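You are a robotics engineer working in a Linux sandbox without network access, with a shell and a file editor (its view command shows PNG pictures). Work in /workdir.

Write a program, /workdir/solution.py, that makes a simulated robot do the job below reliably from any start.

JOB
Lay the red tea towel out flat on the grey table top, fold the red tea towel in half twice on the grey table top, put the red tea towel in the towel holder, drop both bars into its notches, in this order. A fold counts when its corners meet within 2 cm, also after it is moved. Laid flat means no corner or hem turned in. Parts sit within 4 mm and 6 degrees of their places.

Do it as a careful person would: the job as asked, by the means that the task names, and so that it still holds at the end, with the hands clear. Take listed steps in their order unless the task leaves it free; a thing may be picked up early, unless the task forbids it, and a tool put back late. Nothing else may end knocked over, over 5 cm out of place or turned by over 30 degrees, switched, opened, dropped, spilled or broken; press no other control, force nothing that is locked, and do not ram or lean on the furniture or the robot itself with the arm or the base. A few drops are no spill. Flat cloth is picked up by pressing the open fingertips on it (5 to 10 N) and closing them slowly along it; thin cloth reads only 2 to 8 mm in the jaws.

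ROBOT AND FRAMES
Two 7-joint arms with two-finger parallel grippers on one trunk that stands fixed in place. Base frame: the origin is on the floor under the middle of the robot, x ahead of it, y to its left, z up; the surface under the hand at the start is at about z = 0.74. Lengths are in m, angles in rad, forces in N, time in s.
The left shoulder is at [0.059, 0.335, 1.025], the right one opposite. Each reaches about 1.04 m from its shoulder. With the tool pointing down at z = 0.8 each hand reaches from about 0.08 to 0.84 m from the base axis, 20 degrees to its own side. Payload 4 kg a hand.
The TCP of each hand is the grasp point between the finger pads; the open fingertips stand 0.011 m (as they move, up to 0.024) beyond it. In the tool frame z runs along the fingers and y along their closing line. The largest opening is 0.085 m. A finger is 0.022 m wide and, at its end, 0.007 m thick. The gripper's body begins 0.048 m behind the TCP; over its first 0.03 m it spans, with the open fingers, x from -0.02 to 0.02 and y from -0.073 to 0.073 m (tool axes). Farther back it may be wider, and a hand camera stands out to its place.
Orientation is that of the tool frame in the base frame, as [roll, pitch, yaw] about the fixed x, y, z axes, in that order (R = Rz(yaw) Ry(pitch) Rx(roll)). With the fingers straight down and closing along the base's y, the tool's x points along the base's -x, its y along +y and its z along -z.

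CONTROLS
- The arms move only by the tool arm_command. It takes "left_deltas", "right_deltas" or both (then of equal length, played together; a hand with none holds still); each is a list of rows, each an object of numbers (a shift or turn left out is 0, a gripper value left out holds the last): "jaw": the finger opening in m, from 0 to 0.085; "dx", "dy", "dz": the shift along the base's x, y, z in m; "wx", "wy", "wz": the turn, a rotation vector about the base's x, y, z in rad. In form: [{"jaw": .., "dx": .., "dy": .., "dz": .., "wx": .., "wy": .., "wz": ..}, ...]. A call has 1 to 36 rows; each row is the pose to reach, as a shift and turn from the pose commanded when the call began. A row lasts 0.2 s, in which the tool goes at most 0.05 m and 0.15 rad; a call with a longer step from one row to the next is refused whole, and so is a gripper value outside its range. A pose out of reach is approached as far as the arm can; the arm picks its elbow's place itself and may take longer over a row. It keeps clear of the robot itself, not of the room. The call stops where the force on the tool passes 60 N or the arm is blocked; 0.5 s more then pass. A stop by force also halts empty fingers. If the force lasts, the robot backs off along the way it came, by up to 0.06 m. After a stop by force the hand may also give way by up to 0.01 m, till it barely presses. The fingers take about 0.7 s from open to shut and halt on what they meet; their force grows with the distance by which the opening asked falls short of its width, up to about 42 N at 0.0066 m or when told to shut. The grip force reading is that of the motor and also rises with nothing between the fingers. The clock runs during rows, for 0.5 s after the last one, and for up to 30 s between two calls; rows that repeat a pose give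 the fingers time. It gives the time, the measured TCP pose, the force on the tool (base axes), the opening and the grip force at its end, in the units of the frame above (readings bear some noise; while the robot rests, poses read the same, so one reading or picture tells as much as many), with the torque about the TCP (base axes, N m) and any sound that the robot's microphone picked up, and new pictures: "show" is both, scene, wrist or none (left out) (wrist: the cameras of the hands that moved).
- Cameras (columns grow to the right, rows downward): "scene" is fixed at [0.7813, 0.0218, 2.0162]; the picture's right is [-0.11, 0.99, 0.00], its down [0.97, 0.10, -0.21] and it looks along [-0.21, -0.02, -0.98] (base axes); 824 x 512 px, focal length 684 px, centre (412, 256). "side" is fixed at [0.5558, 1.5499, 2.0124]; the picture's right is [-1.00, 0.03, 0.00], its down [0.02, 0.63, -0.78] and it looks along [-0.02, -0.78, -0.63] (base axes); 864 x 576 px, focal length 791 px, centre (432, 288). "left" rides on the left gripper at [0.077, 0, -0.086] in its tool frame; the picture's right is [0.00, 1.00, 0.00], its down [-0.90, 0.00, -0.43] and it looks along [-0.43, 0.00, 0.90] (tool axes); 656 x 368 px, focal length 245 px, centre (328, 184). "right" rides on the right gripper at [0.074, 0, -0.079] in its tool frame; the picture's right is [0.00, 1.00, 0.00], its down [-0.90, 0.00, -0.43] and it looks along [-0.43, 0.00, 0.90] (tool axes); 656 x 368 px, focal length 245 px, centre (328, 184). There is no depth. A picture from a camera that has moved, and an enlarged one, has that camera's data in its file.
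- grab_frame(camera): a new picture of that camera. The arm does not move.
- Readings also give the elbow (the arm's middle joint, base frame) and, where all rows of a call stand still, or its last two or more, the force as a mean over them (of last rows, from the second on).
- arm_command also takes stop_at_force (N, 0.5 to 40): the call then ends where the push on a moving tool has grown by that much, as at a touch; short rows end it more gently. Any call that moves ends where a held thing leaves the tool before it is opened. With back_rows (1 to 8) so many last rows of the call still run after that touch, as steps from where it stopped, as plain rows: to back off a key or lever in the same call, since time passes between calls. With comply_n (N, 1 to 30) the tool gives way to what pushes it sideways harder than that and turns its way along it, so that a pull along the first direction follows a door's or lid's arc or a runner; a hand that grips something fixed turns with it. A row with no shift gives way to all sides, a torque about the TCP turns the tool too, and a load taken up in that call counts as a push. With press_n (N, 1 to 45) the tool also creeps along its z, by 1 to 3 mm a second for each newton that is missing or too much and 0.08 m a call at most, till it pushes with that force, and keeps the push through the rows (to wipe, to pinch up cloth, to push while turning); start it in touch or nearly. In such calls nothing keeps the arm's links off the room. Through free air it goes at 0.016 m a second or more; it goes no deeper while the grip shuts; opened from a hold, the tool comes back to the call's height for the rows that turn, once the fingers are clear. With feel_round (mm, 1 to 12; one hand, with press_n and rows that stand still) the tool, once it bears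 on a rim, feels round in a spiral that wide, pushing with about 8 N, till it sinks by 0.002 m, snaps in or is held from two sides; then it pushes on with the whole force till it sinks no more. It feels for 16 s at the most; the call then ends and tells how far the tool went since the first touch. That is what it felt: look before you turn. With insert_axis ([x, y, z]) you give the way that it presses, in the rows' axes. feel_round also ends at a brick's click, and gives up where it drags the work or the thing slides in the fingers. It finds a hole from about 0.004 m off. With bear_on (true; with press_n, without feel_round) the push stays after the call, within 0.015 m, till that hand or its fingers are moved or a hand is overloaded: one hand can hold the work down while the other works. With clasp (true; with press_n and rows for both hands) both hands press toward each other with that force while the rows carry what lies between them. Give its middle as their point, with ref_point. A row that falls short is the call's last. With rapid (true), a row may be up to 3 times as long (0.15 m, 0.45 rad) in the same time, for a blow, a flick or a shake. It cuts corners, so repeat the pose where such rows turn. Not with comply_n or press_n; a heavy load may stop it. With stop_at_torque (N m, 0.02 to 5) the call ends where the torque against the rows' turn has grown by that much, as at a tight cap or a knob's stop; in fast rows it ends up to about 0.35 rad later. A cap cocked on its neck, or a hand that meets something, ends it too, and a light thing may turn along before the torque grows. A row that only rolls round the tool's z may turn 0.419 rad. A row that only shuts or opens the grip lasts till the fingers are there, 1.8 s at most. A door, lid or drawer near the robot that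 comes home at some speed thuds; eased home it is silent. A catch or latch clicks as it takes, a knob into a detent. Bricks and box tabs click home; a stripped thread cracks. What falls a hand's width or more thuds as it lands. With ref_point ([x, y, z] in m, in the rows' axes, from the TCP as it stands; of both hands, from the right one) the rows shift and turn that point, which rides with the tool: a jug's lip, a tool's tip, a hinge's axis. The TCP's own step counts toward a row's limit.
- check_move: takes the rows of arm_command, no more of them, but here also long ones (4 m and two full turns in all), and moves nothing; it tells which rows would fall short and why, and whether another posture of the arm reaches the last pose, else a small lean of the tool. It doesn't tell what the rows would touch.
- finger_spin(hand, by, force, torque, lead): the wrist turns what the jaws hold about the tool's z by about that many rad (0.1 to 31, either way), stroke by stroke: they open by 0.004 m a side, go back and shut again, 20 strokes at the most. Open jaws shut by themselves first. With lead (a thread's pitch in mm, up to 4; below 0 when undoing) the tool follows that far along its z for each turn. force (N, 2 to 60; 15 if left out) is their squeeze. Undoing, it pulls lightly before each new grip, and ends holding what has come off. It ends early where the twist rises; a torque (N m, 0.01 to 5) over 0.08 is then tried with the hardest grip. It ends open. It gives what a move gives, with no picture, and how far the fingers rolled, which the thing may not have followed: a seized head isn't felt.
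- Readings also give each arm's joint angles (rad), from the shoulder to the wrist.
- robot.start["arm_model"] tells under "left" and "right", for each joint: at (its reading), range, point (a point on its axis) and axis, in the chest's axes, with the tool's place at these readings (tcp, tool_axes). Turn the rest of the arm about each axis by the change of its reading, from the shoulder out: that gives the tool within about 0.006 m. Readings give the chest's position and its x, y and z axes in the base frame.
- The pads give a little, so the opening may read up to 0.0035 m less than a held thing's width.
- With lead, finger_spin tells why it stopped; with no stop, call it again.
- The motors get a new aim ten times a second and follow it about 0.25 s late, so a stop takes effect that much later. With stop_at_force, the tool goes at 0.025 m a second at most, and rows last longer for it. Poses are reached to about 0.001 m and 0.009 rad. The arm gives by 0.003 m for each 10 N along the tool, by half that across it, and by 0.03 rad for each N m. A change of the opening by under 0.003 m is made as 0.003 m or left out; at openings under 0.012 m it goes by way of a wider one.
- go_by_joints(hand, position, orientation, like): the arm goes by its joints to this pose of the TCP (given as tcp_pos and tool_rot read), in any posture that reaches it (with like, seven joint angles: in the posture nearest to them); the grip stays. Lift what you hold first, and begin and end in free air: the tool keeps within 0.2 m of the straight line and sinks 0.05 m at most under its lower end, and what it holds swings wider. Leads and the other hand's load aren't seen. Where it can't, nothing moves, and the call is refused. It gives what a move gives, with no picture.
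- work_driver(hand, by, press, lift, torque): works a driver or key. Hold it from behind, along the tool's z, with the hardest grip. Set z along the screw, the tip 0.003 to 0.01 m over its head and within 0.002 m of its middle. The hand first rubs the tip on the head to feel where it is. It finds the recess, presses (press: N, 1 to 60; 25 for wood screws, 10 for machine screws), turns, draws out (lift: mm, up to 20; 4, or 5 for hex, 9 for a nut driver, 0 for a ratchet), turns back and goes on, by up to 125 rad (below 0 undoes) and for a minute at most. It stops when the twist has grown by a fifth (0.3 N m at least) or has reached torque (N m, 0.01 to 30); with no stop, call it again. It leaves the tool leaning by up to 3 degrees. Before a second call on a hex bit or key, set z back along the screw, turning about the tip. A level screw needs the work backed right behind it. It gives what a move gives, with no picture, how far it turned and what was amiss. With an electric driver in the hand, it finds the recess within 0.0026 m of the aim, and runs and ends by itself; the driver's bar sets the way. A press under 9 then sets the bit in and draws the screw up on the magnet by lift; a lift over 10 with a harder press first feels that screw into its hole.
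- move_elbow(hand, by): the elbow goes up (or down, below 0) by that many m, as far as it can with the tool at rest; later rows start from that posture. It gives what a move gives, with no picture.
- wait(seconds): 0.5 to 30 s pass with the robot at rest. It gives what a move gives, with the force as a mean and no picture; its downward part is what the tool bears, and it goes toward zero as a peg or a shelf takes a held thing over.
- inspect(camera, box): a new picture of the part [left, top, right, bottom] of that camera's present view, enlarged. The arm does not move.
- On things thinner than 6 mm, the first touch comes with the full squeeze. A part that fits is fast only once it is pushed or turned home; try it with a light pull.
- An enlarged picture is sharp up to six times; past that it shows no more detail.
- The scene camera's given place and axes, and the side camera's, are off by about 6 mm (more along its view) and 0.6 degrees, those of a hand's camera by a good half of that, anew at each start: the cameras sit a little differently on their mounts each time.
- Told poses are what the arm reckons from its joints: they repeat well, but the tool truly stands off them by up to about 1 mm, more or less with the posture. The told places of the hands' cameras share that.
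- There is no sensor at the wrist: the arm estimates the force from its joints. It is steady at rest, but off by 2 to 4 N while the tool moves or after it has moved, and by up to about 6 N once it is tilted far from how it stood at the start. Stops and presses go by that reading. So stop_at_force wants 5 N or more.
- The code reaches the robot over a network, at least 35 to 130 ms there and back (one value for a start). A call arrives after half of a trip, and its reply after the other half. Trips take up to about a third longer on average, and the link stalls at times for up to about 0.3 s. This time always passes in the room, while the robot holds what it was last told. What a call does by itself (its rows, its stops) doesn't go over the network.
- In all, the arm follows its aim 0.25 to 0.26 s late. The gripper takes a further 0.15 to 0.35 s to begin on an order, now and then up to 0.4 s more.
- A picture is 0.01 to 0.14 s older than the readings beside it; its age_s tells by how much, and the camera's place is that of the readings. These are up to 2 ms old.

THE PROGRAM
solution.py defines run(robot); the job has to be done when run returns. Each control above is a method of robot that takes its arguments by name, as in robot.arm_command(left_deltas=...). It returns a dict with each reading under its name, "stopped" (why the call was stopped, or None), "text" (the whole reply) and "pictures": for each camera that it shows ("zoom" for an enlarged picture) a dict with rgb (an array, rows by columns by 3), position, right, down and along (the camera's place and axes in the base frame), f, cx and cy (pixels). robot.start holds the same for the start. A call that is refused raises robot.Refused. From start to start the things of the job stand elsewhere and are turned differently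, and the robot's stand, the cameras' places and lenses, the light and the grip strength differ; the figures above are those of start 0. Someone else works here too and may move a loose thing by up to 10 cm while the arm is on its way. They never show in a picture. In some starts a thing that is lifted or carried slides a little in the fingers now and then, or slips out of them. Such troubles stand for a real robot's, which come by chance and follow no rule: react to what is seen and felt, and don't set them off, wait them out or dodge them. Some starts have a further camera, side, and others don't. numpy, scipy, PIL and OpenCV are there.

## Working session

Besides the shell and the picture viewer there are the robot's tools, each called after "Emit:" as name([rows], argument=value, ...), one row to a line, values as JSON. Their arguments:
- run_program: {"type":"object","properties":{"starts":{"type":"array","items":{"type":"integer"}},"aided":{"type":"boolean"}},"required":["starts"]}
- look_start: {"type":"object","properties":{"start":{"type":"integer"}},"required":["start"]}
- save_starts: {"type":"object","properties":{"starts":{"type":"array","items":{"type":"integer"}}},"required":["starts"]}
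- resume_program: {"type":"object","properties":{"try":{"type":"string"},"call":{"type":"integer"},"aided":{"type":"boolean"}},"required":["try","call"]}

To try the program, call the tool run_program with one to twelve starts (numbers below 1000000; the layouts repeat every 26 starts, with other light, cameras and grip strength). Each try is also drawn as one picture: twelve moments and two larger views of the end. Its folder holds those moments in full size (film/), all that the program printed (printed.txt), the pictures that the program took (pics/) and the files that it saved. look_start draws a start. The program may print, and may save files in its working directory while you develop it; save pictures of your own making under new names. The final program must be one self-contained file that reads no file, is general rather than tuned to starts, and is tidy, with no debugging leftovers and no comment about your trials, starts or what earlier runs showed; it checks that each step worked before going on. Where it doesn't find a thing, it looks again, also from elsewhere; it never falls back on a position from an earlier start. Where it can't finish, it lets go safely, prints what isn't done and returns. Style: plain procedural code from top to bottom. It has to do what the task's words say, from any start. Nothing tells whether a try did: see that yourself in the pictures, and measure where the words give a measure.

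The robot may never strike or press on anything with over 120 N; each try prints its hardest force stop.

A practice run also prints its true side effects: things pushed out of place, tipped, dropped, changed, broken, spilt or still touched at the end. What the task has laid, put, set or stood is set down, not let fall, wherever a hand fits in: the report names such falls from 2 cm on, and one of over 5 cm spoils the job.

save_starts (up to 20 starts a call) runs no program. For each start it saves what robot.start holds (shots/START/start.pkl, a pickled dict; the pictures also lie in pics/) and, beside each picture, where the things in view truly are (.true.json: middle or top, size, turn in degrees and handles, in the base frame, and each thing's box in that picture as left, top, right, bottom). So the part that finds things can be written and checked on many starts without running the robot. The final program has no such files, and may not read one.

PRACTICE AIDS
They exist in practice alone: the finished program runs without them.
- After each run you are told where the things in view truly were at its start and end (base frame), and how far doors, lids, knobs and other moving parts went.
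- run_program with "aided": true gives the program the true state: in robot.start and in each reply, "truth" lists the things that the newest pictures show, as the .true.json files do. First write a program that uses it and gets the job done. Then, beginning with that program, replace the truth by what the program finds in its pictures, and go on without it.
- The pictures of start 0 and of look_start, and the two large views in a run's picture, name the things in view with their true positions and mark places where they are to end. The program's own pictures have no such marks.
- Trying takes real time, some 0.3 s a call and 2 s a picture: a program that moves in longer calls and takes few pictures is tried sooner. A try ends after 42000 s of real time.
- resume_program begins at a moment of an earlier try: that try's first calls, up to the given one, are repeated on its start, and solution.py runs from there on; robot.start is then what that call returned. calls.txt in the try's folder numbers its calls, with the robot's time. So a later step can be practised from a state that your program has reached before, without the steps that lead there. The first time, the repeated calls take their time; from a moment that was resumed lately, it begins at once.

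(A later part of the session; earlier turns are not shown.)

```bash
cd /workdir; cat fold.py main.py dev.py exp.py solution.py
```

```text
# ---------------------------------------------------------------- folding

def pinch_ridge(spots, yaws, leans, gap):
    """Presses both fingertips of each hand on the cloth and shuts them evenly, so that a ridge rises at its spot."""
    goals = {}
    for hand, xy in spots.items():
        lean = reach_lean(hand, at(xy, 0.0), leans[hand], way=along(yaws[hand]), most=0.5)
        if lean is None:
            raise Retry("out of reach")
        low = 0.008 - finger_short(gap) + 0.011 * math.sin(norm(lean))
        goals[hand] = [{"tip": at(xy, 0.06), "yaw": yaws[hand], "lean": lean, "jaw": gap}, {"tip": at(xy, 0.02)}, {"tip": at(xy, low)}]
    move(goals, speed=0.18)
    play({h: [{**S[h], "jaw": gap * k} for k in [1.0] * 6 + list(np.linspace(1, 0, 8)[1:]) + [0.0]] for h in spots}, press_n=8)
    for h in spots: jaws(h, "shut")
    st("shut")
    return min(width(hand) for hand in spots)


def first_fold(box):
    """Lifts the flat towel by its long middle line, so that it hangs doubled, and draws it in over the table's edge."""
    middle, way = box["middle"], box["way"]
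    for inset, gap in ((0.016, 0.054), (0.022, 0.04), (0.016, 0.046)):
        spots = {h: edge_middle(box, SIDE[h] * way, box["length"] / 2) - SIDE[h] * way * inset for h in HANDS}
        yaws = {h: pick_yaw(h, at(spots[h], 0.0), across(way), near=side_yaw(h)) for h in HANDS}
        if pinch_ridge(spots, yaws, dict.fromkeys(HANDS, (0.0, 0.0)), gap) > FIRM:
            break
        log("weak ridge")
        let_go(jaw=gap)
    else:
        raise Retry("the towel's middle cannot be pinched")
    span = norm(S["left"]["tip"] - S["right"]["tip"])
    hang = pair(middle[0], 0.21, span - 0.006)
    for hand in HANDS:
        hang[hand]["yaw"] = side_yaw(hand)
    move(hang, speed=0.15); st("hang")
    check_hold(*HANDS)
    span = pull_taut(span + 0.02, 0.006); st("taut"); log("span", span)
    draw_in(span - P["ease"], SHORT / 2, S["table"]["front"] + SHORT / 2 - 0.01)
    let_go(jaw=0.03)


def second_fold(box):
    """Lifts the doubled towel by its short middle line till it hangs, and lays it down toward the holder."""
    middle, way, table = box["middle"], box["way"], S["table"]
    outer = "left" if table["middle"] > -0.03 else "right"
    inner, out = OTHER[outer], -across(way)
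    spots = {h: edge_middle(box, side, box["breadth"] / 2) - side * P["in2"] for h, side in ((outer, out), (inner, -out))}
    log("spots", spots[inner], spots[outer])
    yaws = {outer: heading(out) + math.pi, inner: heading(out) + math.pi - SIDE[inner] * math.pi}
    leans = {outer: -out * P["tilt0"], inner: out * 0.0}
    move({h: {"tip": at(spots[h] + SIDE[h] * way * aside, 0.1), "yaw": yaws[h], "lean": leans[h], "jaw": P["gap2"]} for h, aside in ((inner, 0.0), (outer, 0.2))})
    S["swing"][outer] = P["swing"]
    for hand in HANDS:
        set_elbow(hand, [S[hand]])
    if P["tilt0"]:
        pinch_ridge(spots, yaws, leans, P["gap2"])
    else:
        pinch_ridge({inner: spots[inner]}, yaws, leans, P["gap2"])
        move({inner: [{"tip": at(spots[inner], 0.012)}, {"tip": at(spots[inner], 0.015), "lean": -SIDE[inner] * way * P["twist0"]}]}, speed=0.05); st("lifted")
        pinch_ridge({outer: spots[outer]}, yaws, leans, P["gapo"])
    if P["snaps"]: jz(inner, "shut")
    start, span = (spots["left"] + spots["right"]) / 2, norm(spots["left"] - spots["right"]) + P["taut"]
    end = np.array([max(start[0], min(S["holder"][0] - 0.03, 0.58)), np.clip(-0.05 if outer == "left" else -0.22, table["middle"] - 0.23, table["middle"] - 0.04)])
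    aside = start[0] - end[0]
    points = [(at(start, height), 0.0) for height in (0.07, 0.17, 0.26)]
    points += [(at(end + [aside * part, y], height), ahead * P["ahead"]) for part, y, height, ahead in
               ((0.6, 0.34, 0.26, 1.0), (0.5, 0.25, 0.2, 1.0), (0.3, 0.13, 0.11, 0.7), (0.0, 0.02, 0.025, 0.0), (0.0, 0.0, 0.012, 0.0))]
    legs = [{h: {"tip": point + [(span if h == outer else -span) / 2, 0.0, 0.0], "yaw": yaws[h] - heading(out), "lean": (0.0, ahead - SIDE[h] * P['twist'])}
             for h in HANDS} for point, ahead in points]
    for part in (legs[:1], legs[1:4], legs[4:]):
        move(together(*part), speed=0.15); st("fold2"); log("gaps", gaps())
        if P["snaps"]: jz(inner, "fold2")
        check_hold(*HANDS)
    move({h: [{"jaw": 0.03}, {}, {}, {}, {"tip": at(S[h]["tip"], 0.055)}, {"tip": at(S[h]["tip"][:2] + [0.0, SIDE[h] * 0.25 * (h == outer)], 0.12)}] for h in HANDS})
    S["swing"][outer] = 0.0
    move({h: {"tip": at([table["front"] + 0.05, y], 0.2), "yaw": math.pi, "lean": (0.0, 0.0)} for h, y in (("left", max(end[1], -0.1) + 0.42), ("right", end[1] - 0.2 * (outer == "right")))})
    return end + [0.0, LONG / 4], np.array([0.0, -1.0])


def see_stack(middle, way, base=0.0):
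    """Looks at the twice folded towel from above; gives the rectangle that fits it."""
    for _ in range(3):
        pic = look({"right": {**over("right", middle, heading(way) + 1.5 * math.pi, 0.32, 0.2), "jaw": 0.085}})["right"]
        view = cloth_view([pic], middle - 0.3, middle + 0.3, base + 0.008)
        if view is None:
            break
        show("stack", view, pics=[pic]); log("gaps", gaps())
        if view["free"].all() and norm(view["middle"] - middle) < 0.04:
            return outline_box(view, way)
        middle = view["middle"]
    raise Retry("the towel is not where it was")


def trail(hold, course, end, down):
    """Points (xy, course) on which to lead the towel, like a trailer, until it lies straight along down behind end."""
    axle, path = hold - 0.17 * along(course), []
    while (end - hold) @ along(down) > 0 and len(path) < 250:
        wish = down - math.atan((axle - end) @ across(along(down)) / 0.12)
        hold = hold + 0.005 * along(course + np.clip(2.5 * wrap(wish - course), -0.9, 0.9))
        course += wrap(heading(hold - axle) - course)
        axle = hold - 0.17 * along(course)
        path.append((hold, course))
    return path[::-6][::-1]


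def into_holder(box):
    """Takes the folded towel by the middle of its fold and leads it over the holder's side wall, its open end trailing."""
    way, holder = box["way"], S["holder"]
    down = holder[2] - math.pi / 2
    if not pinch({"right": (box["middle"] + way * box["length"] / 2, -way, P["cdepth"], heading(way) + 1.5 * math.pi)}):
        raise Retry("the folded towel is not firmly held")
    end = holder[:2] + along(down) * (LONG / 4 - 0.035)
    path = trail(S["right"]["tip"][:2], heading(way), end, down)
    goals = []
    for i, (xy, course) in enumerate(path):
        height = min(0.03 * (i + 1.5), np.interp(norm(end - xy), [0.0, 0.03, 0.12, 0.2], [0.024, 0.035, 0.065, P["carry"]]))
        goals.append({"tip": at(xy, height), "yaw": course + 1.5 * math.pi, "lean": (0.0, 0.0)})
    cuts = [0, len(goals) - 12, len(goals) - 7, len(goals)]
    for a, b in zip(cuts, cuts[1:]):
        move({"right": goals[a:b]}, speed=0.12); st("carry"); log("gaps", gaps())
        if P["snaps"]: zoom("scene", S["right"]["tip"] + [0, 0.1, -0.04], 0.22, "carry")
        check_hold("right")
    let_go(["right"], jaw=0.03)
# ---------------------------------------------------------------- the job

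def find_holder():
    """Finds the holder roughly in the first pictures, or else in new ones with the hands moved aside."""
    pics = [S["now"]["pictures"][name] for name in ("scene", "right", "left")]
    for y in (0.45, 0.15, None):
        for pic in pics:
            if (pose := rough_holder(pic, *EVERYWHERE)) is not None:
                return pose
        if y is not None:
            pics = list(look({h: {"tip": at([0.4, SIDE[h] * y], 0.4), "yaw": math.pi} for h in HANDS}).values()) + [grab("scene")]
    raise Trouble("the holder is not found")


def table_edges(pics):
    x, y = S["holder"][:2]
    return np.array([table_edge(pics, (0.12, y + 0.26), (x - 0.1, y + 0.7), 0, 1),
                     table_edge(pics, (x - 0.2, y + 0.55), (x + 0.25, y + 1.0), 1, -1)], float)


def set_zone(near, left, right):
    S["wall"] = left - TABLE[1]
    S["table"] = {"near": near, "front": max(near + 0.035, 0.37), "far": near + TABLE[0], "left": left, "right": right,
                  "middle": max((left + right) / 2, right + LONG / 2 + 0.025)}


def find_zone(scene):
    """Finds the table's near and left edges and the room that holder and bars leave; an edge counts once two looks agree on it."""
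    x, y = S["holder"][:2]
    seen = [table_edges([scene])]
    near, left = np.where(np.isnan(seen[0]), (x - 0.3, y + 0.8), seen[0])
    set_zone(near, left, y + HOLDER[1] / 2)
    edges = np.full(2, np.nan)
    for step in (0.1, 0.03, 0.17, 0.0):
        seen.append(table_edges(survey_pictures(S["table"]["front"] + step)))
        edges = np.where(np.isnan(edges) & (np.abs(seen[-1] - seen[:-1]) < 0.035).any(0), seen[-1], edges)
        log("edges", seen[0], seen[-1])
        if not np.isnan(edges).any():
            break
    else:
        raise Trouble("the table's edges are not found")
    xy = S["holder"][:2] - [0.12, 0.0]
    pic = look({"right": over("right", xy, math.pi, 0.47)})["right"]
    pose = rough_holder(pic, xy - 0.4, xy + 0.4)
    S["holder"] = S["holder"] if pose is None else pose
    ends = [bar[1] + abs(math.sin(bar[2])) * BAR / 2 for bar in rough_bars(pic, xy - 0.4, xy + 0.4)]
    set_zone(*edges, max([p[1] for p in box_corners(S["holder"], HOLDER, 0.0)] + ends))
    log("zone", {k: round(float(v), 3) for k, v in S["table"].items()}, S["holder"], np.array(ends))
import time, pickle, os, re
T0=time.time()
START=int(re.search(r'start(\d+)',os.getcwd()).group(1)) if 'start' in os.getcwd() else -1
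def log(*a):
    with open('log.txt','a') as f: print(*[np.round(x,3).tolist() if isinstance(x,np.ndarray) else round(x,4) if isinstance(x,float) else x for x in a],file=f)
def begin(robot):
    S['robot']=robot; note(robot.start); S['arms']=robot.start['arm_model']
    for h in HANDS: read_hand(h)
    S['cams']=dict(robot.start.get('pictures') or {})
def cam(name):
    if name not in S['cams']:
        S['cams'][name]=note(S['robot'].grab_frame(camera=name))['pictures'][name]
    return S['cams'][name]
def thing(name,key=None):
    return [t for t in S['truth'] if t['name']==name and (key is None or key in t)]
def tc(): return np.array(thing('red tea towel')[0]['own_corners'])
def st(tag):
    n=S['now']; t=thing('red tea towel') if 'truth' in S else None
    log(f"[{tag}] t={n['time_s']} real={time.time()-T0:.0f}", *(f"{h[0]}:{np.round(tip_of(h),3).tolist()} y{math.degrees(S[h]['yaw']):.0f} w={n[h+'_width']} F={n[h+'_contact_force']}" for h in HANDS))
    if t and tag[0]!='_': log('      ',t[0]['own_corners'],t[0]['lies_open'],t[0]['top_z'], {k:v for k,v in t[0].items() if k not in ('name','centre','corners','top_z','own_corners','lies_open','box')} or '')
NS=[0]
def keep(tag,rgb):
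    NS[0]+=1; cv2.imwrite(f'v{NS[0]:02d}_{tag}.jpg',np.clip(rgb,0,255).astype(np.uint8)[...,::-1],[cv2.IMWRITE_JPEG_QUALITY,90])
def zoom(name,c,r,tag=None):
    if name=='side' and 'side' not in S['cams']: name='scene'
    pic=cam(name); u=project(pic,c); k=pic['f']*r/((np.array(c)-pic['position'])@pic['along']); h,w=pic['rgb'].shape[:2]
    b=[max(0,u[0]-k*w/h),max(0,u[1]-k),min(w,u[0]+k*w/h),min(h,u[1]+k)]
    try: p=note(S['robot'].inspect(camera=name,box=[int(x) for x in b]))['pictures']['zoom']
    except Exception as e: log('zoom failed',e); return None
    if tag: keep(tag,p['rgb'])
    return p
def snap(name,tag=None):
    p=note(S['robot'].grab_frame(camera=name))['pictures'][name]
    if tag: keep(tag,p['rgb'])
    return p
def draw(view,tips=(),marks=()):
    im=np.ascontiguousarray(np.clip(view['rgb'],0,255).astype(np.uint8)); im[~view['known']]//=3
    P=lambda p:tuple(int(round(x)) for x in ((np.asarray(p)[:2]-view['low'])/view['cell'])[::-1])
    for p,f in zip(view['outline'][::2],view['free'][::2]): cv2.circle(im,P(p),0,(0,255,0) if f else (255,0,255))
    for t in tips:
        for e in t['edges']: cv2.line(im,P(t['point']),P(t['point']+0.03*e),(0,0,255),1)
        cv2.putText(im,f"{math.degrees(t['angle']):.0f} b{t['blunt']*1000:.0f} w{t['weave']:.1f} {t['runs'][0]*100:.0f}/{t['runs'][1]*100:.0f}",(min(P(t['point'])[0],im.shape[1]-140),P(t['point'])[1]),0,0.45,(0,255,255) if t['clean'] else (255,255,0),1)
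    for m in marks: cv2.circle(im,P(m),4,(0,255,255),1)
    return im
def show(tag,view,tips=(),marks=(),pics=None):
    if view is None: log('no view',tag); return
    if 'truth' in S and thing('red tea towel'): marks=list(marks)+list(tc())
    keep(tag,draw(view,tips,marks))
    if pics: pickle.dump((pics,S.get('truth')),open(f'v{NS[0]:02d}_{tag}.pkl','wb'))
def jaws(h,tag):
    if not P.get('jaws'): return
    p=note(S['robot'].inspect(camera=h,box=[228,150,428,262]))['pictures']['zoom']; keep(tag+h[0],p['rgb'])
P=dict(ease=0.003,gapo=0.04,lift0=0.02,tilt0=0.0,gapi=0.054,swing=0.0,twist0=0.4,twist=0.25,taut=0.0,tries=9,carry=0.07,gap2=0.054,in2=0.017,out2=0.02,ahead=0.6,cdepth=0.027,inset1=0.014,short1=0.024,leanf=0.15,leann=0.3,inset2=0.025,depth2=0.042,outer2=0.008,short2=0.034,hem=0.034,over1=0.0,land1=0.012,open1=0.04,sweep1=0.0,side=0.035,over2=0.0,push2=8,land2=0.018,open2=0.05,sweep2=0.0,jaws=0,rounds=4,snaps=0,sweep=1,until=170,lays=1)
def set_table(tb):
    near=tb[0]-0.345; S['wall']=tb[1]-0.499
    S['table']=dict(right=tb[1]-0.134,near=near,far=tb[0]+0.345,left=tb[1]+0.499,middle=tb[1]+0.183,front=max(near+0.035,0.37))
def gaps():
    if 'truth' not in S or not thing('red tea towel'): return ''
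    c=tc(); return np.round([norm(c[i]-c[j]) for i,j in ((0,1),(3,2),(0,3),(1,2),(0,2),(1,3))],3)
def truth_of(name):
    return [(t['centre'],t['yaw'],t.get('tilt')) for t in thing(name,'centre')] if 'truth' in S else ''
def dump(tag,pic):
    pickle.dump((pic,S.get('truth')),open(f'v{NS[0]:02d}_{tag}.pkl','wb'))
def restore(robot,folder,jaws=None):
    import ast
    S['robot']=robot; note(robot.start); S['cams']={}; S['arms']=robot.start.get('arm_model') or pickle.load(open('/workdir/shots/13/start.pkl','rb'))['arm_model']
    for h in HANDS:
        read_hand(h); S[h]['jaw']=0.0 if width(h)<0.012 else None
    lines=open(f'/workdir/runs/{folder}/log.txt').read().split('\n')
    z=[l for l in lines if l.startswith('zone')][0]
    S['table']=ast.literal_eval(z[5:z.index('}')+1]); S['holder']=np.array(ast.literal_eval(z[z.index('}')+2:z.index(']')+1]))
    S['wall']=S['table']['left']-TABLE[1]
    m=[np.array(ast.literal_eval(l[6:l.index(']')+1])) for l in lines if l.startswith('mount')]
    if m: S['mount']=dict(zip(HANDS,m)); S['calibrated']=True
    with open('log.txt','a') as f:
        print(z,file=f)
        for l in lines:
            if l.startswith('mount'): print(l,file=f)
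TR=[]
def trace(rows,options):
    n=S['now']; TR.append((rows,{k:v for k,v in options.items()},{k:v for k,v in n.items() if k.endswith(('angles','elbow','tcp_pos','tool_rot')) or k=='time_s'}))
    pickle.dump(TR,open('joints.pkl','wb'))
def watch(hand,course):
    low,high=np.transpose(S['arms'][hand]['range']); room=np.minimum(course-low,high-course).min(0); w=wall_gap(hand,course)
    if room.min()<0.05 or w<0.03: log('   watch',hand,'joint',int(room.argmin())+1,float(room.min()),'wall',float(w))
def hem_x(view,y):
    o=view['outline']; p=o[np.abs(o[:,1]-y)<0.012]; return float(np.median(p[p[:,0]<view['middle'][0],0]))
def scoop(jobs,push=7,rows=8):
    goals,paths={},{}
    for h,(edge,depth,outer,lean) in jobs.items():
        gap=depth+outer; xy=edge+[depth-gap/2,0]
        goals[h]=[{'tip':at(xy,0.05),'yaw':side_yaw(h),'lean':(lean(gap),0),'jaw':gap},{'tip':at(xy,0.018)},{'tip':at(xy,0.007-finger_short(gap))}]
        paths[h]=[{'jaw':gap*k,'shift':np.array([gap*(1-k)/2,0,0]),'lean':np.array([lean(gap*k),0])} for k in [1.0]*5+list(np.linspace(1,0,rows)[1:])+[0.0]]
    move(goals,speed=0.18)
    play({h:[{**S[h],'jaw':r['jaw'],'lean':r['lean'],'tip':S[h]['tip']+r['shift']} for r in p] for h,p in paths.items()},press_n=push)
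    st('shut')
def rise_of(r): return lambda g: math.asin(min(0.3,r/(g+0.007)))
def lift_look(hands,tag,height=0.06):
    for h in hands: keep(tag+'shut'+h[0],note(S['robot'].inspect(camera=h,box=[188,120,468,277]))['pictures']['zoom']['rgb'])
    r=move({h:{'tip':at(S[h]['tip'],height)} for h in hands},speed=0.15,show='wrist'); st('lift')
    for h in hands: keep(tag+h[0],r['pictures'][h]['rgb'])
def saved_view(folder):
    import glob
    pics,_=pickle.load(open(sorted(glob.glob(f'/workdir/runs/{folder}/v*_measure.pkl'))[-1],'rb')); return zone_view(pics,0.004)
def jz(h,tag): keep(tag,note(S['robot'].inspect(camera=h,box=[258,150,398,229]))['pictures']['zoom']['rgb'])
def tryit(f,*a,**k):
    try: return f(*a,**k)
    except Retry as e: log('RETRY',str(e)[:70])
def fold2_pose(box,gap,in_in=0.018,in_out=0.022,li=0.2,lo=0.15):
    middle,way=box['middle'],box['way']; outer='left' if S['table']['middle']>-0.03 else 'right'; inner,out=OTHER[outer],-across(way)
    spots={outer:middle+out*(box['breadth']/2-in_out),inner:middle-out*(box['breadth']/2-in_in)}
    yaws={outer:heading(out)+math.pi,inner:heading(out)+math.pi-SIDE[inner]*math.pi}; leans={outer:-out*lo,inner:out*li}
    move({h:[{"tip":at(spots[h]+SIDE[h]*way*0.09,0.08),"yaw":yaws[h],"lean":leans[h],"jaw":gap},{'tip':at(spots[h],0.05)},{'tip':at(spots[h],0.02)},{'tip':at(spots[h],0.008-finger_short(gap)+0.011*math.sin(norm(leans[h])))}] for h in HANDS})
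    return spots,inner,outer
BOX13=dict(middle=np.array([.456,.19]),way=np.array([0,1.]),length=.494,breadth=.1785)
def ridge(spots,gaps_,push,leans=None,rows=8,tag='r'):
    yaws={'left':math.pi,'right':2*math.pi}; leans=leans or dict(left=0,right=0)
    move({h:[{'tip':at(spots[h],0.05),'yaw':yaws[h],'lean':(leans[h],0),'jaw':gaps_[h]},{'tip':at(spots[h],0.02)},{'tip':at(spots[h],0.008-finger_short(gaps_[h])+0.011*abs(leans[h]))}] for h in spots})
    play({h:[{**S[h],'jaw':gaps_[h]*k} for k in [1.0]*6+list(np.linspace(1,0,rows)[1:])+[0.0]] for h in spots},press_n=push); st('shut')
    if 'right' in spots: jz('right',tag)
for f in ('core','find','cloth','fold','bars','main','dev','exp'): exec(open(f'/workdir/{f}.py').read())
def run(robot):
    begin(robot); P['snaps']=0; P['tries']=8
    if START in (0,3,7): P.update(tilt0=0.15,swing=-0.5)
    try:
        S['holder']=find_holder(); find_zone(robot.start['pictures']['scene'])
        box=lay_flat(); log('FLAT')
        first_fold(box); log('FOLD1')
        box=measure(survey(),0.004)
        guess=second_fold(box); log('FOLD2')
        see_holder()
        box=see_stack(*guess); st('stack')
        into_holder(box); log('IN')
        see_stack(S['holder'][:2],along(S['holder'][2]-math.pi/2),0.008); st('in')
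        drop_bars(); log('BARS')
    except (Trouble,Retry) as why: log('TROUBLE',why)
    st('end'); log('gaps',gaps(),truth_of('towel holder'),truth_of('dark wooden bar'))
```

```bash
cd /workdir; cat find.py bars.py
```

```text
# ---------------------------------------------------------------- finding the table, the holder and the bars

def ramp(values, zero, one):
    return np.clip((values - zero) / (one - zero), 0.0, 1.0)


def looks_like(rgb, shown):
    """How much each place looks like the table, the holder's pale wood and a bar's dark wood, from 0 to 1."""
    red, yellow, light = tints(rgb, shown)
    return {"table": ramp(np.hypot(red, yellow), 0.13, 0.07) * ramp(np.abs(light), 0.7, 0.45),
            "holder": ramp(yellow, 0.08, 0.42) * ramp(red, 0.8, 0.6),
            "bar": ramp(red, 0.1, 0.3) * ramp(red, 0.95, 0.75) * ramp(light, -0.05, -0.3) * ramp(yellow - 0.5 * red, 0.25, 0.15)}


def table_edge(pics, low, high, axis, sign):
    """Where between low and high the grey top begins (sign 1) or ends (sign -1) along x (axis 0) or y (axis 1); None if not seen."""
    cell, steps, seen = 0.002, 0.0, 0.0
    for pic in pics:
        rgb, shown = from_above(pic, low, high, 0.0, cell)
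        if shown.sum() > 500:
            rgb = cv2.blur(rgb, (7, 1) if axis == 0 else (1, 7))
            grey, plain = looks_like(rgb, shown)["table"] > 0.3, tints(rgb, shown)[0] < 0.4
            tone, grey, plain, shown = (np.moveaxis(a, axis, 0)[::-sign] for a in (np.log(rgb + 6.0), grey, plain, shown))
            shown = ndimage.binary_erosion(shown[:-4] & shown[4:], np.ones((1, 9)))
            change = np.minimum(np.linalg.norm(tone[4:] - tone[:-4], axis=2), 0.15)
            steps, seen = steps + (change * (shown & grey[:-4] & plain[4:])).sum(1), seen + shown.sum(1)
    rows = np.arange(low[axis], high[axis], cell)[::-sign][2:-2]
    step = steps / np.maximum(seen, 100) * np.ones(len(rows))
    sharp = np.flatnonzero(step > max(0.05, 0.7 * step.max()))
    return float(np.mean(rows[sharp[sharp < sharp[0] + 5]])) if len(sharp) else None


def best_match(pic, kind, low, high, height, shape, ring, angles):
    """Candidates (score, x, y, angle), the best first, for a filled rectangle of that kind with a clear ring round it."""
    cell = 0.004
    rgb, shown = from_above(pic, low, high, height, cell)
    likeness = looks_like(cv2.GaussianBlur(rgb, (0, 0), 0.5), shown)[kind].astype(np.float32)
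    field = np.where(shown, likeness - 0.5, 0.0).astype(np.float32)
    reach = np.arange(-(k := int(norm(shape) / 2 / cell) + 8), k + 1) * cell
    x, y = np.meshgrid(reach, reach, indexing="ij")
    scores = []
    for angle in angles:
        out = np.maximum(np.abs(x * math.cos(angle) + y * math.sin(angle)) - shape[0] / 2, np.abs(y * math.cos(angle) - x * math.sin(angle)) - shape[1] / 2)
        inside, outside = (out < 0) & (out > -0.012), (out > 0.004) & (out < 0.004 + ring)
        scores.append(cv2.filter2D(field, -1, (inside / inside.sum() - outside / outside.sum()).astype(np.float32), borderType=cv2.BORDER_CONSTANT))
    score, turned = np.max(scores, 0), np.argmax(scores, 0)
    peaks = np.argwhere((score == ndimage.maximum_filter(score, 7)) & (score > 0.3))
    return sorted(((score[i, j], low[0] + i * cell, low[1] + j * cell, angles[turned[i, j]]) for i, j in peaks), reverse=True)


def placed(pose, points):
    """Points given in a thing's own axes, in the base frame."""
    return pose[:2] + np.outer(points[:, 0], along(pose[2])) + np.outer(points[:, 1], across(along(pose[2])))


def fit_edges(pic, kind, pose, model):
    """Refines a pose (x, y, angle, height of the foot) by edge points (u, v, top, bottom, outward u, outward v); None if they don't fit."""
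    pose, model, eye = np.array(pose, float), np.array(model, float), np.array(pic["position"])
    rgb, shown = from_above(pic, pose[:2] - 0.3, pose[:2] + 0.3, 0.0, 0.004)
    for reach in (0.021, 0.006, 0.003):
        steps = np.arange(-reach - 0.003, reach + 0.0031, 0.00025)
        points, normals = placed(pose, model), placed(np.r_[0.0, 0.0, pose[2]], model[:, 4:])
        z = TOP + np.where(np.sum((eye[:2] - points) * normals, 1) < 0, model[:, 2], model[:, 3])
        xy = points[:, None] + steps[:, None] * normals[:, None]
        colours, free = sample(pic, np.dstack([xy, np.broadcast_to(z[:, None] + pose[3], xy.shape[:2])]))
        like = looks_like(np.vstack([colours.reshape(-1, 3), rgb[shown]]), np.r_[np.zeros(free.size, bool), np.ones(shown.sum(), bool)])
        like = like[kind][:free.size].reshape(free.shape)
        slope = np.abs(ndimage.gaussian_filter1d(colours[..., 0] - colours[..., 2], 3, axis=1, order=1, mode="nearest"))
        edge = (slope / (np.median(slope.max(1)) + 1e-6))[:, 12:-12] * ramp(like[:, :-24] - like[:, 24:], 0.1, 0.4)
        edge *= free[:, :-24] & free[:, 24:]
        good = edge.max(1) > 0.35
        if min(np.sum(good & (model[:, 4:] @ side > 0.5)) for side in ((1, 0), (-1, 0), (0, 1), (0, -1))) < 3:
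            return None
        rays = ((points + steps[12:-12][edge.argmax(1)][:, None] * normals - eye[:2]) / (eye[2] - z - pose[3])[:, None])[good]

        def misfit(p):
            return np.sum((eye[:2] + rays * (eye[2] - z[good] - p[3])[:, None] - placed(p, model[good])) * normals[good], 1)

        fit = optimize.least_squares(misfit, pose, loss="soft_l1" if reach > 0.01 else "cauchy", f_scale=0.0006)
        pose = fit.x
    S["fit"] = (kind, int(good.sum()), len(good), round(float(np.median(np.abs(fit.fun))), 5))
    return pose if np.median(np.abs(fit.fun)) < 0.0012 and good.mean() > 0.35 else None


def rough_holder(pic, low, high):
    """The holder's pose (x, y, angle of its short sides, 0), or None."""
    found = best_match(pic, "holder", low, high, RIM, HOLDER, 0.016, np.radians(np.arange(-45, 46, 3)))
    return np.r_[found[0][1:], 0.0] if found else None


def exact_holder(pic, pose):
    clear = [v for v in np.linspace(-0.156, 0.156, 53) if abs(abs(v) - NOTCH_AT - 0.003) > 0.032]
    model = [(s * HOLDER[0] / 2, v, RIM, 0.0, s, 0) for s in (-1, 1) for v in clear]
    model += [(u, s * HOLDER[1] / 2, RIM, 0.0, 0, s) for s in (-1, 1) for u in np.linspace(-0.11, 0.11, 25)]
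    return fit_edges(pic, "holder", pose, model)


def rough_bars(pic, low, high):
    """The poses (x, y, angle, height of the foot) of the bars that the picture shows, the plainest first."""
    found, bars = [], []
    for foot in (0.0, 0.02, NOTCH_FLOOR - 0.004, 0.055):
        matches = best_match(pic, "bar", low, high, foot + CAP / 2, (BAR, SHAFT), 0.008, np.radians(np.arange(-88, 91, 2)))
        found += [(*match, foot) for match in matches]
    for score, *pose in sorted(found, reverse=True):
        if score > 0.42 and all(abs((pose[:2] - b[:2]) @ across(along(b[2]))) > 0.025 or abs(wrap(pose[2] - b[2], math.pi)) > 0.4 for b in bars):
            bars.append(np.array(pose))
    return bars[:2]


def exact_bar(pic, pose):
    model = [(u, s * SHAFT / 2, (CAP + SHAFT) / 2, (CAP - SHAFT) / 2, 0, s) for s in (-1, 1) for u in np.linspace(-0.105, 0.105, 12)]
    model += [(s * BAR / 2, v, CAP - 0.001, 0.001, s, 0) for s in (-1, 1) for v in np.linspace(-0.007, 0.007, 10)]
    return fit_edges(pic, "bar", pose, model)
# ---------------------------------------------------------------- the bars

def box_corners(pose, size, height):
    """The corners of a level rectangle round a pose."""
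    return [at(p, height) for p in placed(pose, np.array([[-1, -1], [-1, 1], [1, 1], [1, -1]]) * size / 2)]


def see_holder():
    """Measures the holder from above with the right hand's camera; gives its pose and the enlarged picture."""
    for tries in range(5):
        guess = S["holder"]
        jaw = 0.0 if holds("right") else 0.085
        pic = look({"right": {**over("right", guess[:2], math.pi, 0.44 + 0.02 * tries, 0.22), "jaw": jaw}})["right"]
        pose = rough_holder(pic, guess[:2] - 0.35, guess[:2] + 0.35)
        if pose is not None and norm(pose[:2] - guess[:2]) < 0.025:
            pic = enlarged("right", pic, box_corners(pose, HOLDER + (0.13, 0.08), RIM))
            exact = exact_holder(pic, pose)
            keep("holder", pic["rgb"]); dump("holder", pic); log("holder", pose, exact is not None and exact.round(4).tolist(), S.get("fit"), truth_of("towel holder"))
            if exact is not None:
                S["holder"] = np.r_[exact[:3], 0.0]
                return S["holder"], pic
        elif pose is None:
            pose = rough_holder(grab("scene"), *EVERYWHERE)
        S["holder"] = guess if pose is None else pose
    raise Trouble("the holder is not found")


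def notch_line(holder, side):
    """The pose of a bar that sits in the holder's left (side 1) or right (side -1) pair of notches."""
    return np.r_[holder[:2] + side * NOTCH_AT * across(along(holder[2])), holder[2], NOTCH_FLOOR - (CAP - SHAFT) / 2]


def lies_on(bar, line):
    return norm(bar[:2] - line[:2]) < 0.05 and abs((bar[:2] - line[:2]) @ across(along(line[2]))) < 0.015 and abs(wrap(bar[2] - line[2], math.pi)) < 0.1


def sits(bar, line):
    """Whether a measured bar lies where a seated one does."""
    if bar is None:
        return False
    off = np.r_[(bar - line)[:2] @ turn([0, 0, line[2]])[:2, :2], wrap(bar[2] - line[2], math.pi), bar[3] - line[3]]
    log("seated?", off.round(4).tolist(), S.get("fit"))
    return bool(np.all(np.abs(off) < [0.003, 0.004, 0.025, 0.005]))


def loose_bars(holder, taken):
    """Yields rough poses of bars that are not in their notches, looking in one place after the other."""
    for offset in ((-0.2, 0.0), (0.0, 0.0), None, (-0.1, 0.25), (0.2, 0.0)):
        if offset is None:
            bars = rough_bars(grab("scene"), *EVERYWHERE)
        else:
            xy = holder[:2] + offset
            bars = rough_bars(look({"right": {**over("right", xy, math.pi, 0.4), "jaw": 0.05}})["right"], xy - 0.35, xy + 0.35)
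        log("bars at", offset, [b.round(3).tolist() for b in bars])
        yield from (bar for bar in sorted(bars, key=lambda b: (b[3] < 0.03, b[0])) if not any(lies_on(bar, line) for line in taken))


def see_bar(guess):
    """Measures a bar from close above; None if it is not there."""
    for _ in range(3):
        yaw = math.pi + wrap(guess[2] + math.pi / 2, math.pi)
        pic = look({"right": {**over("right", guess[:2], yaw, guess[3] + 0.24, 0.1), "jaw": 0.05}})["right"]
        bars = rough_bars(pic, guess[:2] - 0.28, guess[:2] + 0.28)
        bar = min(bars, key=lambda b: norm(b[:2] - guess[:2]) + 2 * abs((b[:2] - guess[:2]) @ across(along(guess[2]))), default=None)
        if bar is None:
            return None
        if norm(bar[:2] - guess[:2]) < 0.025:
            pic = enlarged("right", pic, box_corners(bar, np.array([BAR + 0.07, 0.12]), bar[3]))
            exact = exact_bar(pic, bar)
            keep("bar", pic["rgb"]); dump("bar", pic); log("bar", bar, exact is not None and exact.round(4).tolist(), S.get("fit"), truth_of("dark wooden bar"))
            if exact is not None:
                return np.r_[exact[:3], exact[3] if exact[3] > 0.006 else 0.0]
        guess = bar
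    return None


def bar_grip(pose, yaw, offset, pitch, lift=0.0):
    """The hand's goal on a bar's shaft, so far from its middle and leaning along it by pitch."""
    tip = at(pose[:2] + offset * along(yaw), pose[3] + CAP / 2 + lift) + (0.008 - 0.008 * abs(pitch)) * tool_axes(yaw, pitch * along(yaw))[:, 2]
    return {"tip": tip, "yaw": yaw, "lean": pitch * along(yaw)}


def plan_grip(bar, line, holder):
    """Yaws at the bar and at its notches, offset and pitch with which the arm reaches both and the fingers clear the prongs."""
    prongs = placed(holder, np.array([(u * HOLDER[0] / 2, v * NOTCH_AT + w) for u in (-1, 1) for v in (-1, 1) for w in (-0.02, 0.0, 0.02)]))
    plans = []
    for yaws in ((wrap(bar[2], math.pi) + i * math.pi, line[2] + j * math.pi) for i in range(3) for j in range(3)):
        for offset in np.linspace(-0.06, 0.06, 13):
            near = np.abs((prongs - bar[:2] - offset * along(yaws[0])) @ np.array([along(yaws[0]), across(along(yaws[0]))]).T)
            touches = np.any((near[:, 0] < 0.026) & (near[:, 1] < 0.054))
            for pitch in np.linspace(-0.5, 0.5, 11):
                plans.append((abs(offset) * 8 + abs(pitch) + touches + 0.05 * abs(yaws[0] - yaws[1]) + 0.1 * abs(yaws[1] - math.pi), *yaws, offset, pitch))
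    for _, first, second, offset, pitch in sorted(plans):
        goals = [bar_grip(pose, yaw, offset, pitch, lift) for pose, yaw in ((bar, first), (line, second)) for lift in (0.0, 0.08)]
        spans = [posture("right", g["tip"], tool_axes(g["yaw"], g["lean"])) for g in goals]
        if all(0.277 < s < 0.71 and b < 1.88 for s, b in spans) and all(yaw_room("right", g["tip"], g["yaw"]) > 0.3 for g in goals):
            return first, second, offset, pitch
    raise Retry("a bar is out of reach")


def lower(goal):
    """Lowers the right hand gently to its goal; gives by how much something keeps it higher."""
    move({"right": goal}, speed=0.02, stop_at_force=6)
    return tip_of("right")[2] - goal["tip"][2]


def check_bar_held():
    if not SHAFT - 0.005 < width("right") < SHAFT + 0.002:
        raise Retry("the bar is not in the hand")


def rise(height):
    move({"right": {"tip": at(S["right"]["tip"], max(height, S["right"]["tip"][2] - TOP))}})


def set_bar(bar, side):
    """Takes a bar and lowers it into a pair of notches, shifting it lengthwise if an end cap lands on the prongs."""
    line = notch_line(S["holder"], side)
    first, second, offset, pitch = plan_grip(bar, line, S["holder"])
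    log("plan", first, second, offset, pitch)
    move({"right": [{**bar_grip(bar, first, offset, pitch, 0.09), "jaw": 0.026}, bar_grip(bar, first, offset, pitch, 0.025)]})
    if lower(bar_grip(bar, first, offset, pitch)) > 0.005:
        raise Retry("the fingers met something beside the bar")
    move({"right": [{"jaw": 0.0}, {}, {}, {}]})
    check_bar_held()
    carry = CARRY - line[3]
    pic = move({"right": [bar_grip(bar, first, offset, pitch, max(0.01, CARRY - bar[3])), bar_grip(line, second, offset, pitch, carry)]},
               speed=0.12, show="wrist")["pictures"]["right"]
    check_bar_held()
    seen = rough_holder(pic, line[:2] - 0.35, line[:2] + 0.35)
    log("holder still?", None if seen is None else (seen - S["holder"]).round(3).tolist(), truth_of("dark wooden bar"))
    if seen is None or norm(seen[:2] - S["holder"][:2]) > 0.012 or abs(seen[2] - S["holder"][2]) > 0.06:
        line = notch_line(see_holder()[0], side)
        second += wrap(line[2] - second, math.pi)
    move({"right": [bar_grip(line, second, offset, pitch, carry), bar_grip(line, second, offset, pitch, 0.032)]}, speed=0.12)
    check_bar_held()
    heights = []
    for shift in (0.0, 0.003, -0.003, 0.006, -0.006, 0.01, -0.01, 0.0):
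        goal = bar_grip(line, second, offset + shift, pitch)
        if heights:
            move({"right": [{"tip": S["right"]["tip"] + 0.005 * UP}, {"tip": goal["tip"] + (heights[-1] + 0.005) * UP}]})
        heights.append(lower(goal)); log("shift", shift, "high", heights[-1])
        if heights[-1] < max(0.007, heights[0] - 0.006):
            return


def drop_bars():
    """Goes on until the pictures show a bar seated in each pair of notches."""
    for _ in range(8):
        try:
            holder, pic = see_holder()
            lines = {side: notch_line(holder, side) for side in (-1, 1)}
            bars = rough_bars(pic, holder[:2] - 0.25, holder[:2] + 0.25)
            seated = [side for side, line in lines.items() if sits(exact_bar(pic, line), line)]
            taken = [side for side, line in lines.items() if side in seated or any(lies_on(bar, line) for bar in bars)]
            if len(taken) == 2:
                seated += [side for side in taken if side not in seated and sits(see_bar(lines[side]), lines[side])]
            log("seated", seated, "taken", taken)
            if len(seated) == 2:
                return
            side = next(s for s in lines if s not in (seated if len(taken) == 2 else taken))
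            guesses = [lines[side]] if side in taken else loose_bars(holder, [lines[s] for s in taken])
            bar = next((b for b in map(see_bar, guesses) if b is not None), None)
            if bar is None:
                raise Retry("no loose bar is seen")
            set_bar(bar, side)
        except Retry as why:
            log("again:", str(why)[:70])
            if holds("right"):
                lower({"tip": at(S["right"]["tip"], 0.003)})
        move({"right": [{"jaw": 0.026}, {}, {}, {}]})
        rise(0.14)
    raise Trouble("the bars are not both in their notches")
```

```bash
cd /workdir
ls runs/045_start0 runs/045_start7 | head -80; cat tools/brief.py; python3 tools/brief.py runs/045_start0 runs/045_start7 runs/045_start18 | cut -c1-260 | grep -v "force on the tool" | head -150
```

```text
runs/045_start0:
calib.pkl
calls.txt
film
film.png
joints.pkl
log.txt
pics
printed.txt
solution.py
v01_survey.jpg
v01_survey.pkl
v02_closel.jpg
v02_closel.pkl
v03_strip.jpg
v03_strip.pkl
v04_closer.jpg
v04_closer.pkl
v05_twist.jpg
v05_twist.pkl
v06_peak.jpg
v06_peak.pkl
v07_closer.jpg
v07_closer.pkl
v08_survey.jpg
v08_survey.pkl
v09_survey.jpg
v09_survey.pkl
v10_closel.jpg
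v10_closel.pkl
v11_strip.jpg
v11_strip.pkl
v12_closer.jpg
v12_closer.pkl
v13_twist.jpg
v13_twist.pkl
v14_peak.jpg
v14_peak.pkl
v15_closer.jpg
v15_closer.pkl
v16_survey.jpg
v16_survey.pkl
v17_closel.jpg
v17_closel.pkl
v18_closer.jpg
v18_closer.pkl
v19_survey.jpg
v19_survey.pkl
v20_closel.jpg
v20_closel.pkl
v21_closer.jpg
v21_closer.pkl
v22_survey.jpg
v22_survey.pkl
v23_measure.jpg
v23_measure.pkl
v24_survey.jpg
v24_survey.pkl
v25_measure.jpg
v25_measure.pkl
v26_holder.jpg
v26_holder.pkl
v27_stack.jpg
v27_stack.pkl
v28_stack.jpg
v28_stack.pkl

runs/045_start7:
calib.pkl
calls.txt
film
film.png
joints.pkl
log.txt
pics
printed.txt
solution.py
v01_survey.jpg
v01_survey.pkl
v02_closel.jpg
import sys,ast,re,numpy as np
for r in sys.argv[1:]:
    L=open(r+'/log.txt').read().split('\n'); print('==',r); out=[]
    for j,l in enumerate(L):
        if l.startswith('['):
            tag=l[1:l.index(']')]; w='/'.join(str(round(float(x)*1000,1)) if float(x)<.02 else '-' for x in re.findall(r'w=([0-9.]+)',l)); t=re.search(r't=([0-9.]+)',l).group(1)
            if tag in ('survey',): out.append('\n t'+t.split('.')[0])
            elif tag in ('shut','taut','laid','lifted','fold2','hang','end'): out.append(f'{tag}({w})')
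        elif l.startswith(('spread','span','hem span','diagonal span')): out.append(l.replace(' ','=').replace('diagonal=span','diag'))
        elif l.startswith(('again','weak','TROUBLE','FLAT','FOLD','IN','BARS','   off')): out.append('<'+l.strip()[:70]+'>')
        elif l.startswith('box'): out.append('box'+' '.join(l.split(']')[1].split()[:5]))
        elif l.startswith('gaps') and (L[j-1].startswith(('FOLD','box')) or 1) and '[' in l: out.append('g'+str([int(x*1000) for x in ast.literal_eval(l[5:l.index(']')+1])]).replace(' ',''))
    print(*out)
== runs/045_start0

 t90 spread=0.8739 
 t258 spread=1.0248 box93.0 0.4968 0.3548 0.0112 0.0038 g[350,342,495,476,600,592] box92.9 0.4951 0.3538 0.0111 0.0039 <FLAT> shut(2.6/2.3) hang(2.3/2.3) taut(2.3/2.3) span=0.4757 laid(2.3/2.3) <FOLD1> 
 t286 box88.8 0.506 0.177 0.0147 0.0093 g[34,20,488,482,507,463] box88.8 0.5041 0.1761 0.0144 0.0084 shut(3.6/8.9) fold2(3.6/7.9) g[34,27,398,397,421,373] fold2(3.6/7.9) g[30,50,45,43,27,18] fold2(3.3/7.9) g[26,45,48,49,43,28] <FOLD2> g[25,45,47,47,42,28] g[25
== runs/045_start7

 t102 spread=0.8475 
 t219 box89.5 0.5071 0.1736 0.0119 0.005 g[28,28,483,485,508,460] box89.5 0.5048 0.1716 0.0116 0.005 shut(7.6/2.4) fold2(3.2/2.4) g[28,15,407,397,421,383] fold2(3.2/2.4) g[146,70,101,20,155,72] fold2(3.2/2.4) g[152,94,46,56,139,115] <FOLD2> g[153,94,46,56,139,
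== runs/045_start18

 t107 spread=0.9914 
 t212 box89.8 0.5074 0.1706 0.0087 0.0068 g[23,20,492,490,507,475] box89.8 0.5049 0.1691 0.0085 0.0077 shut(-/9.9) lifted(-/9.9) shut(4.8/9.9) fold2(4.8/9.9) g[20,22,402,403,417,387] fold2(4.4/9.5) g[110,120,22,41,121,111] fold2(4.4/9.9) g[99,127,18,61,140,82]
```

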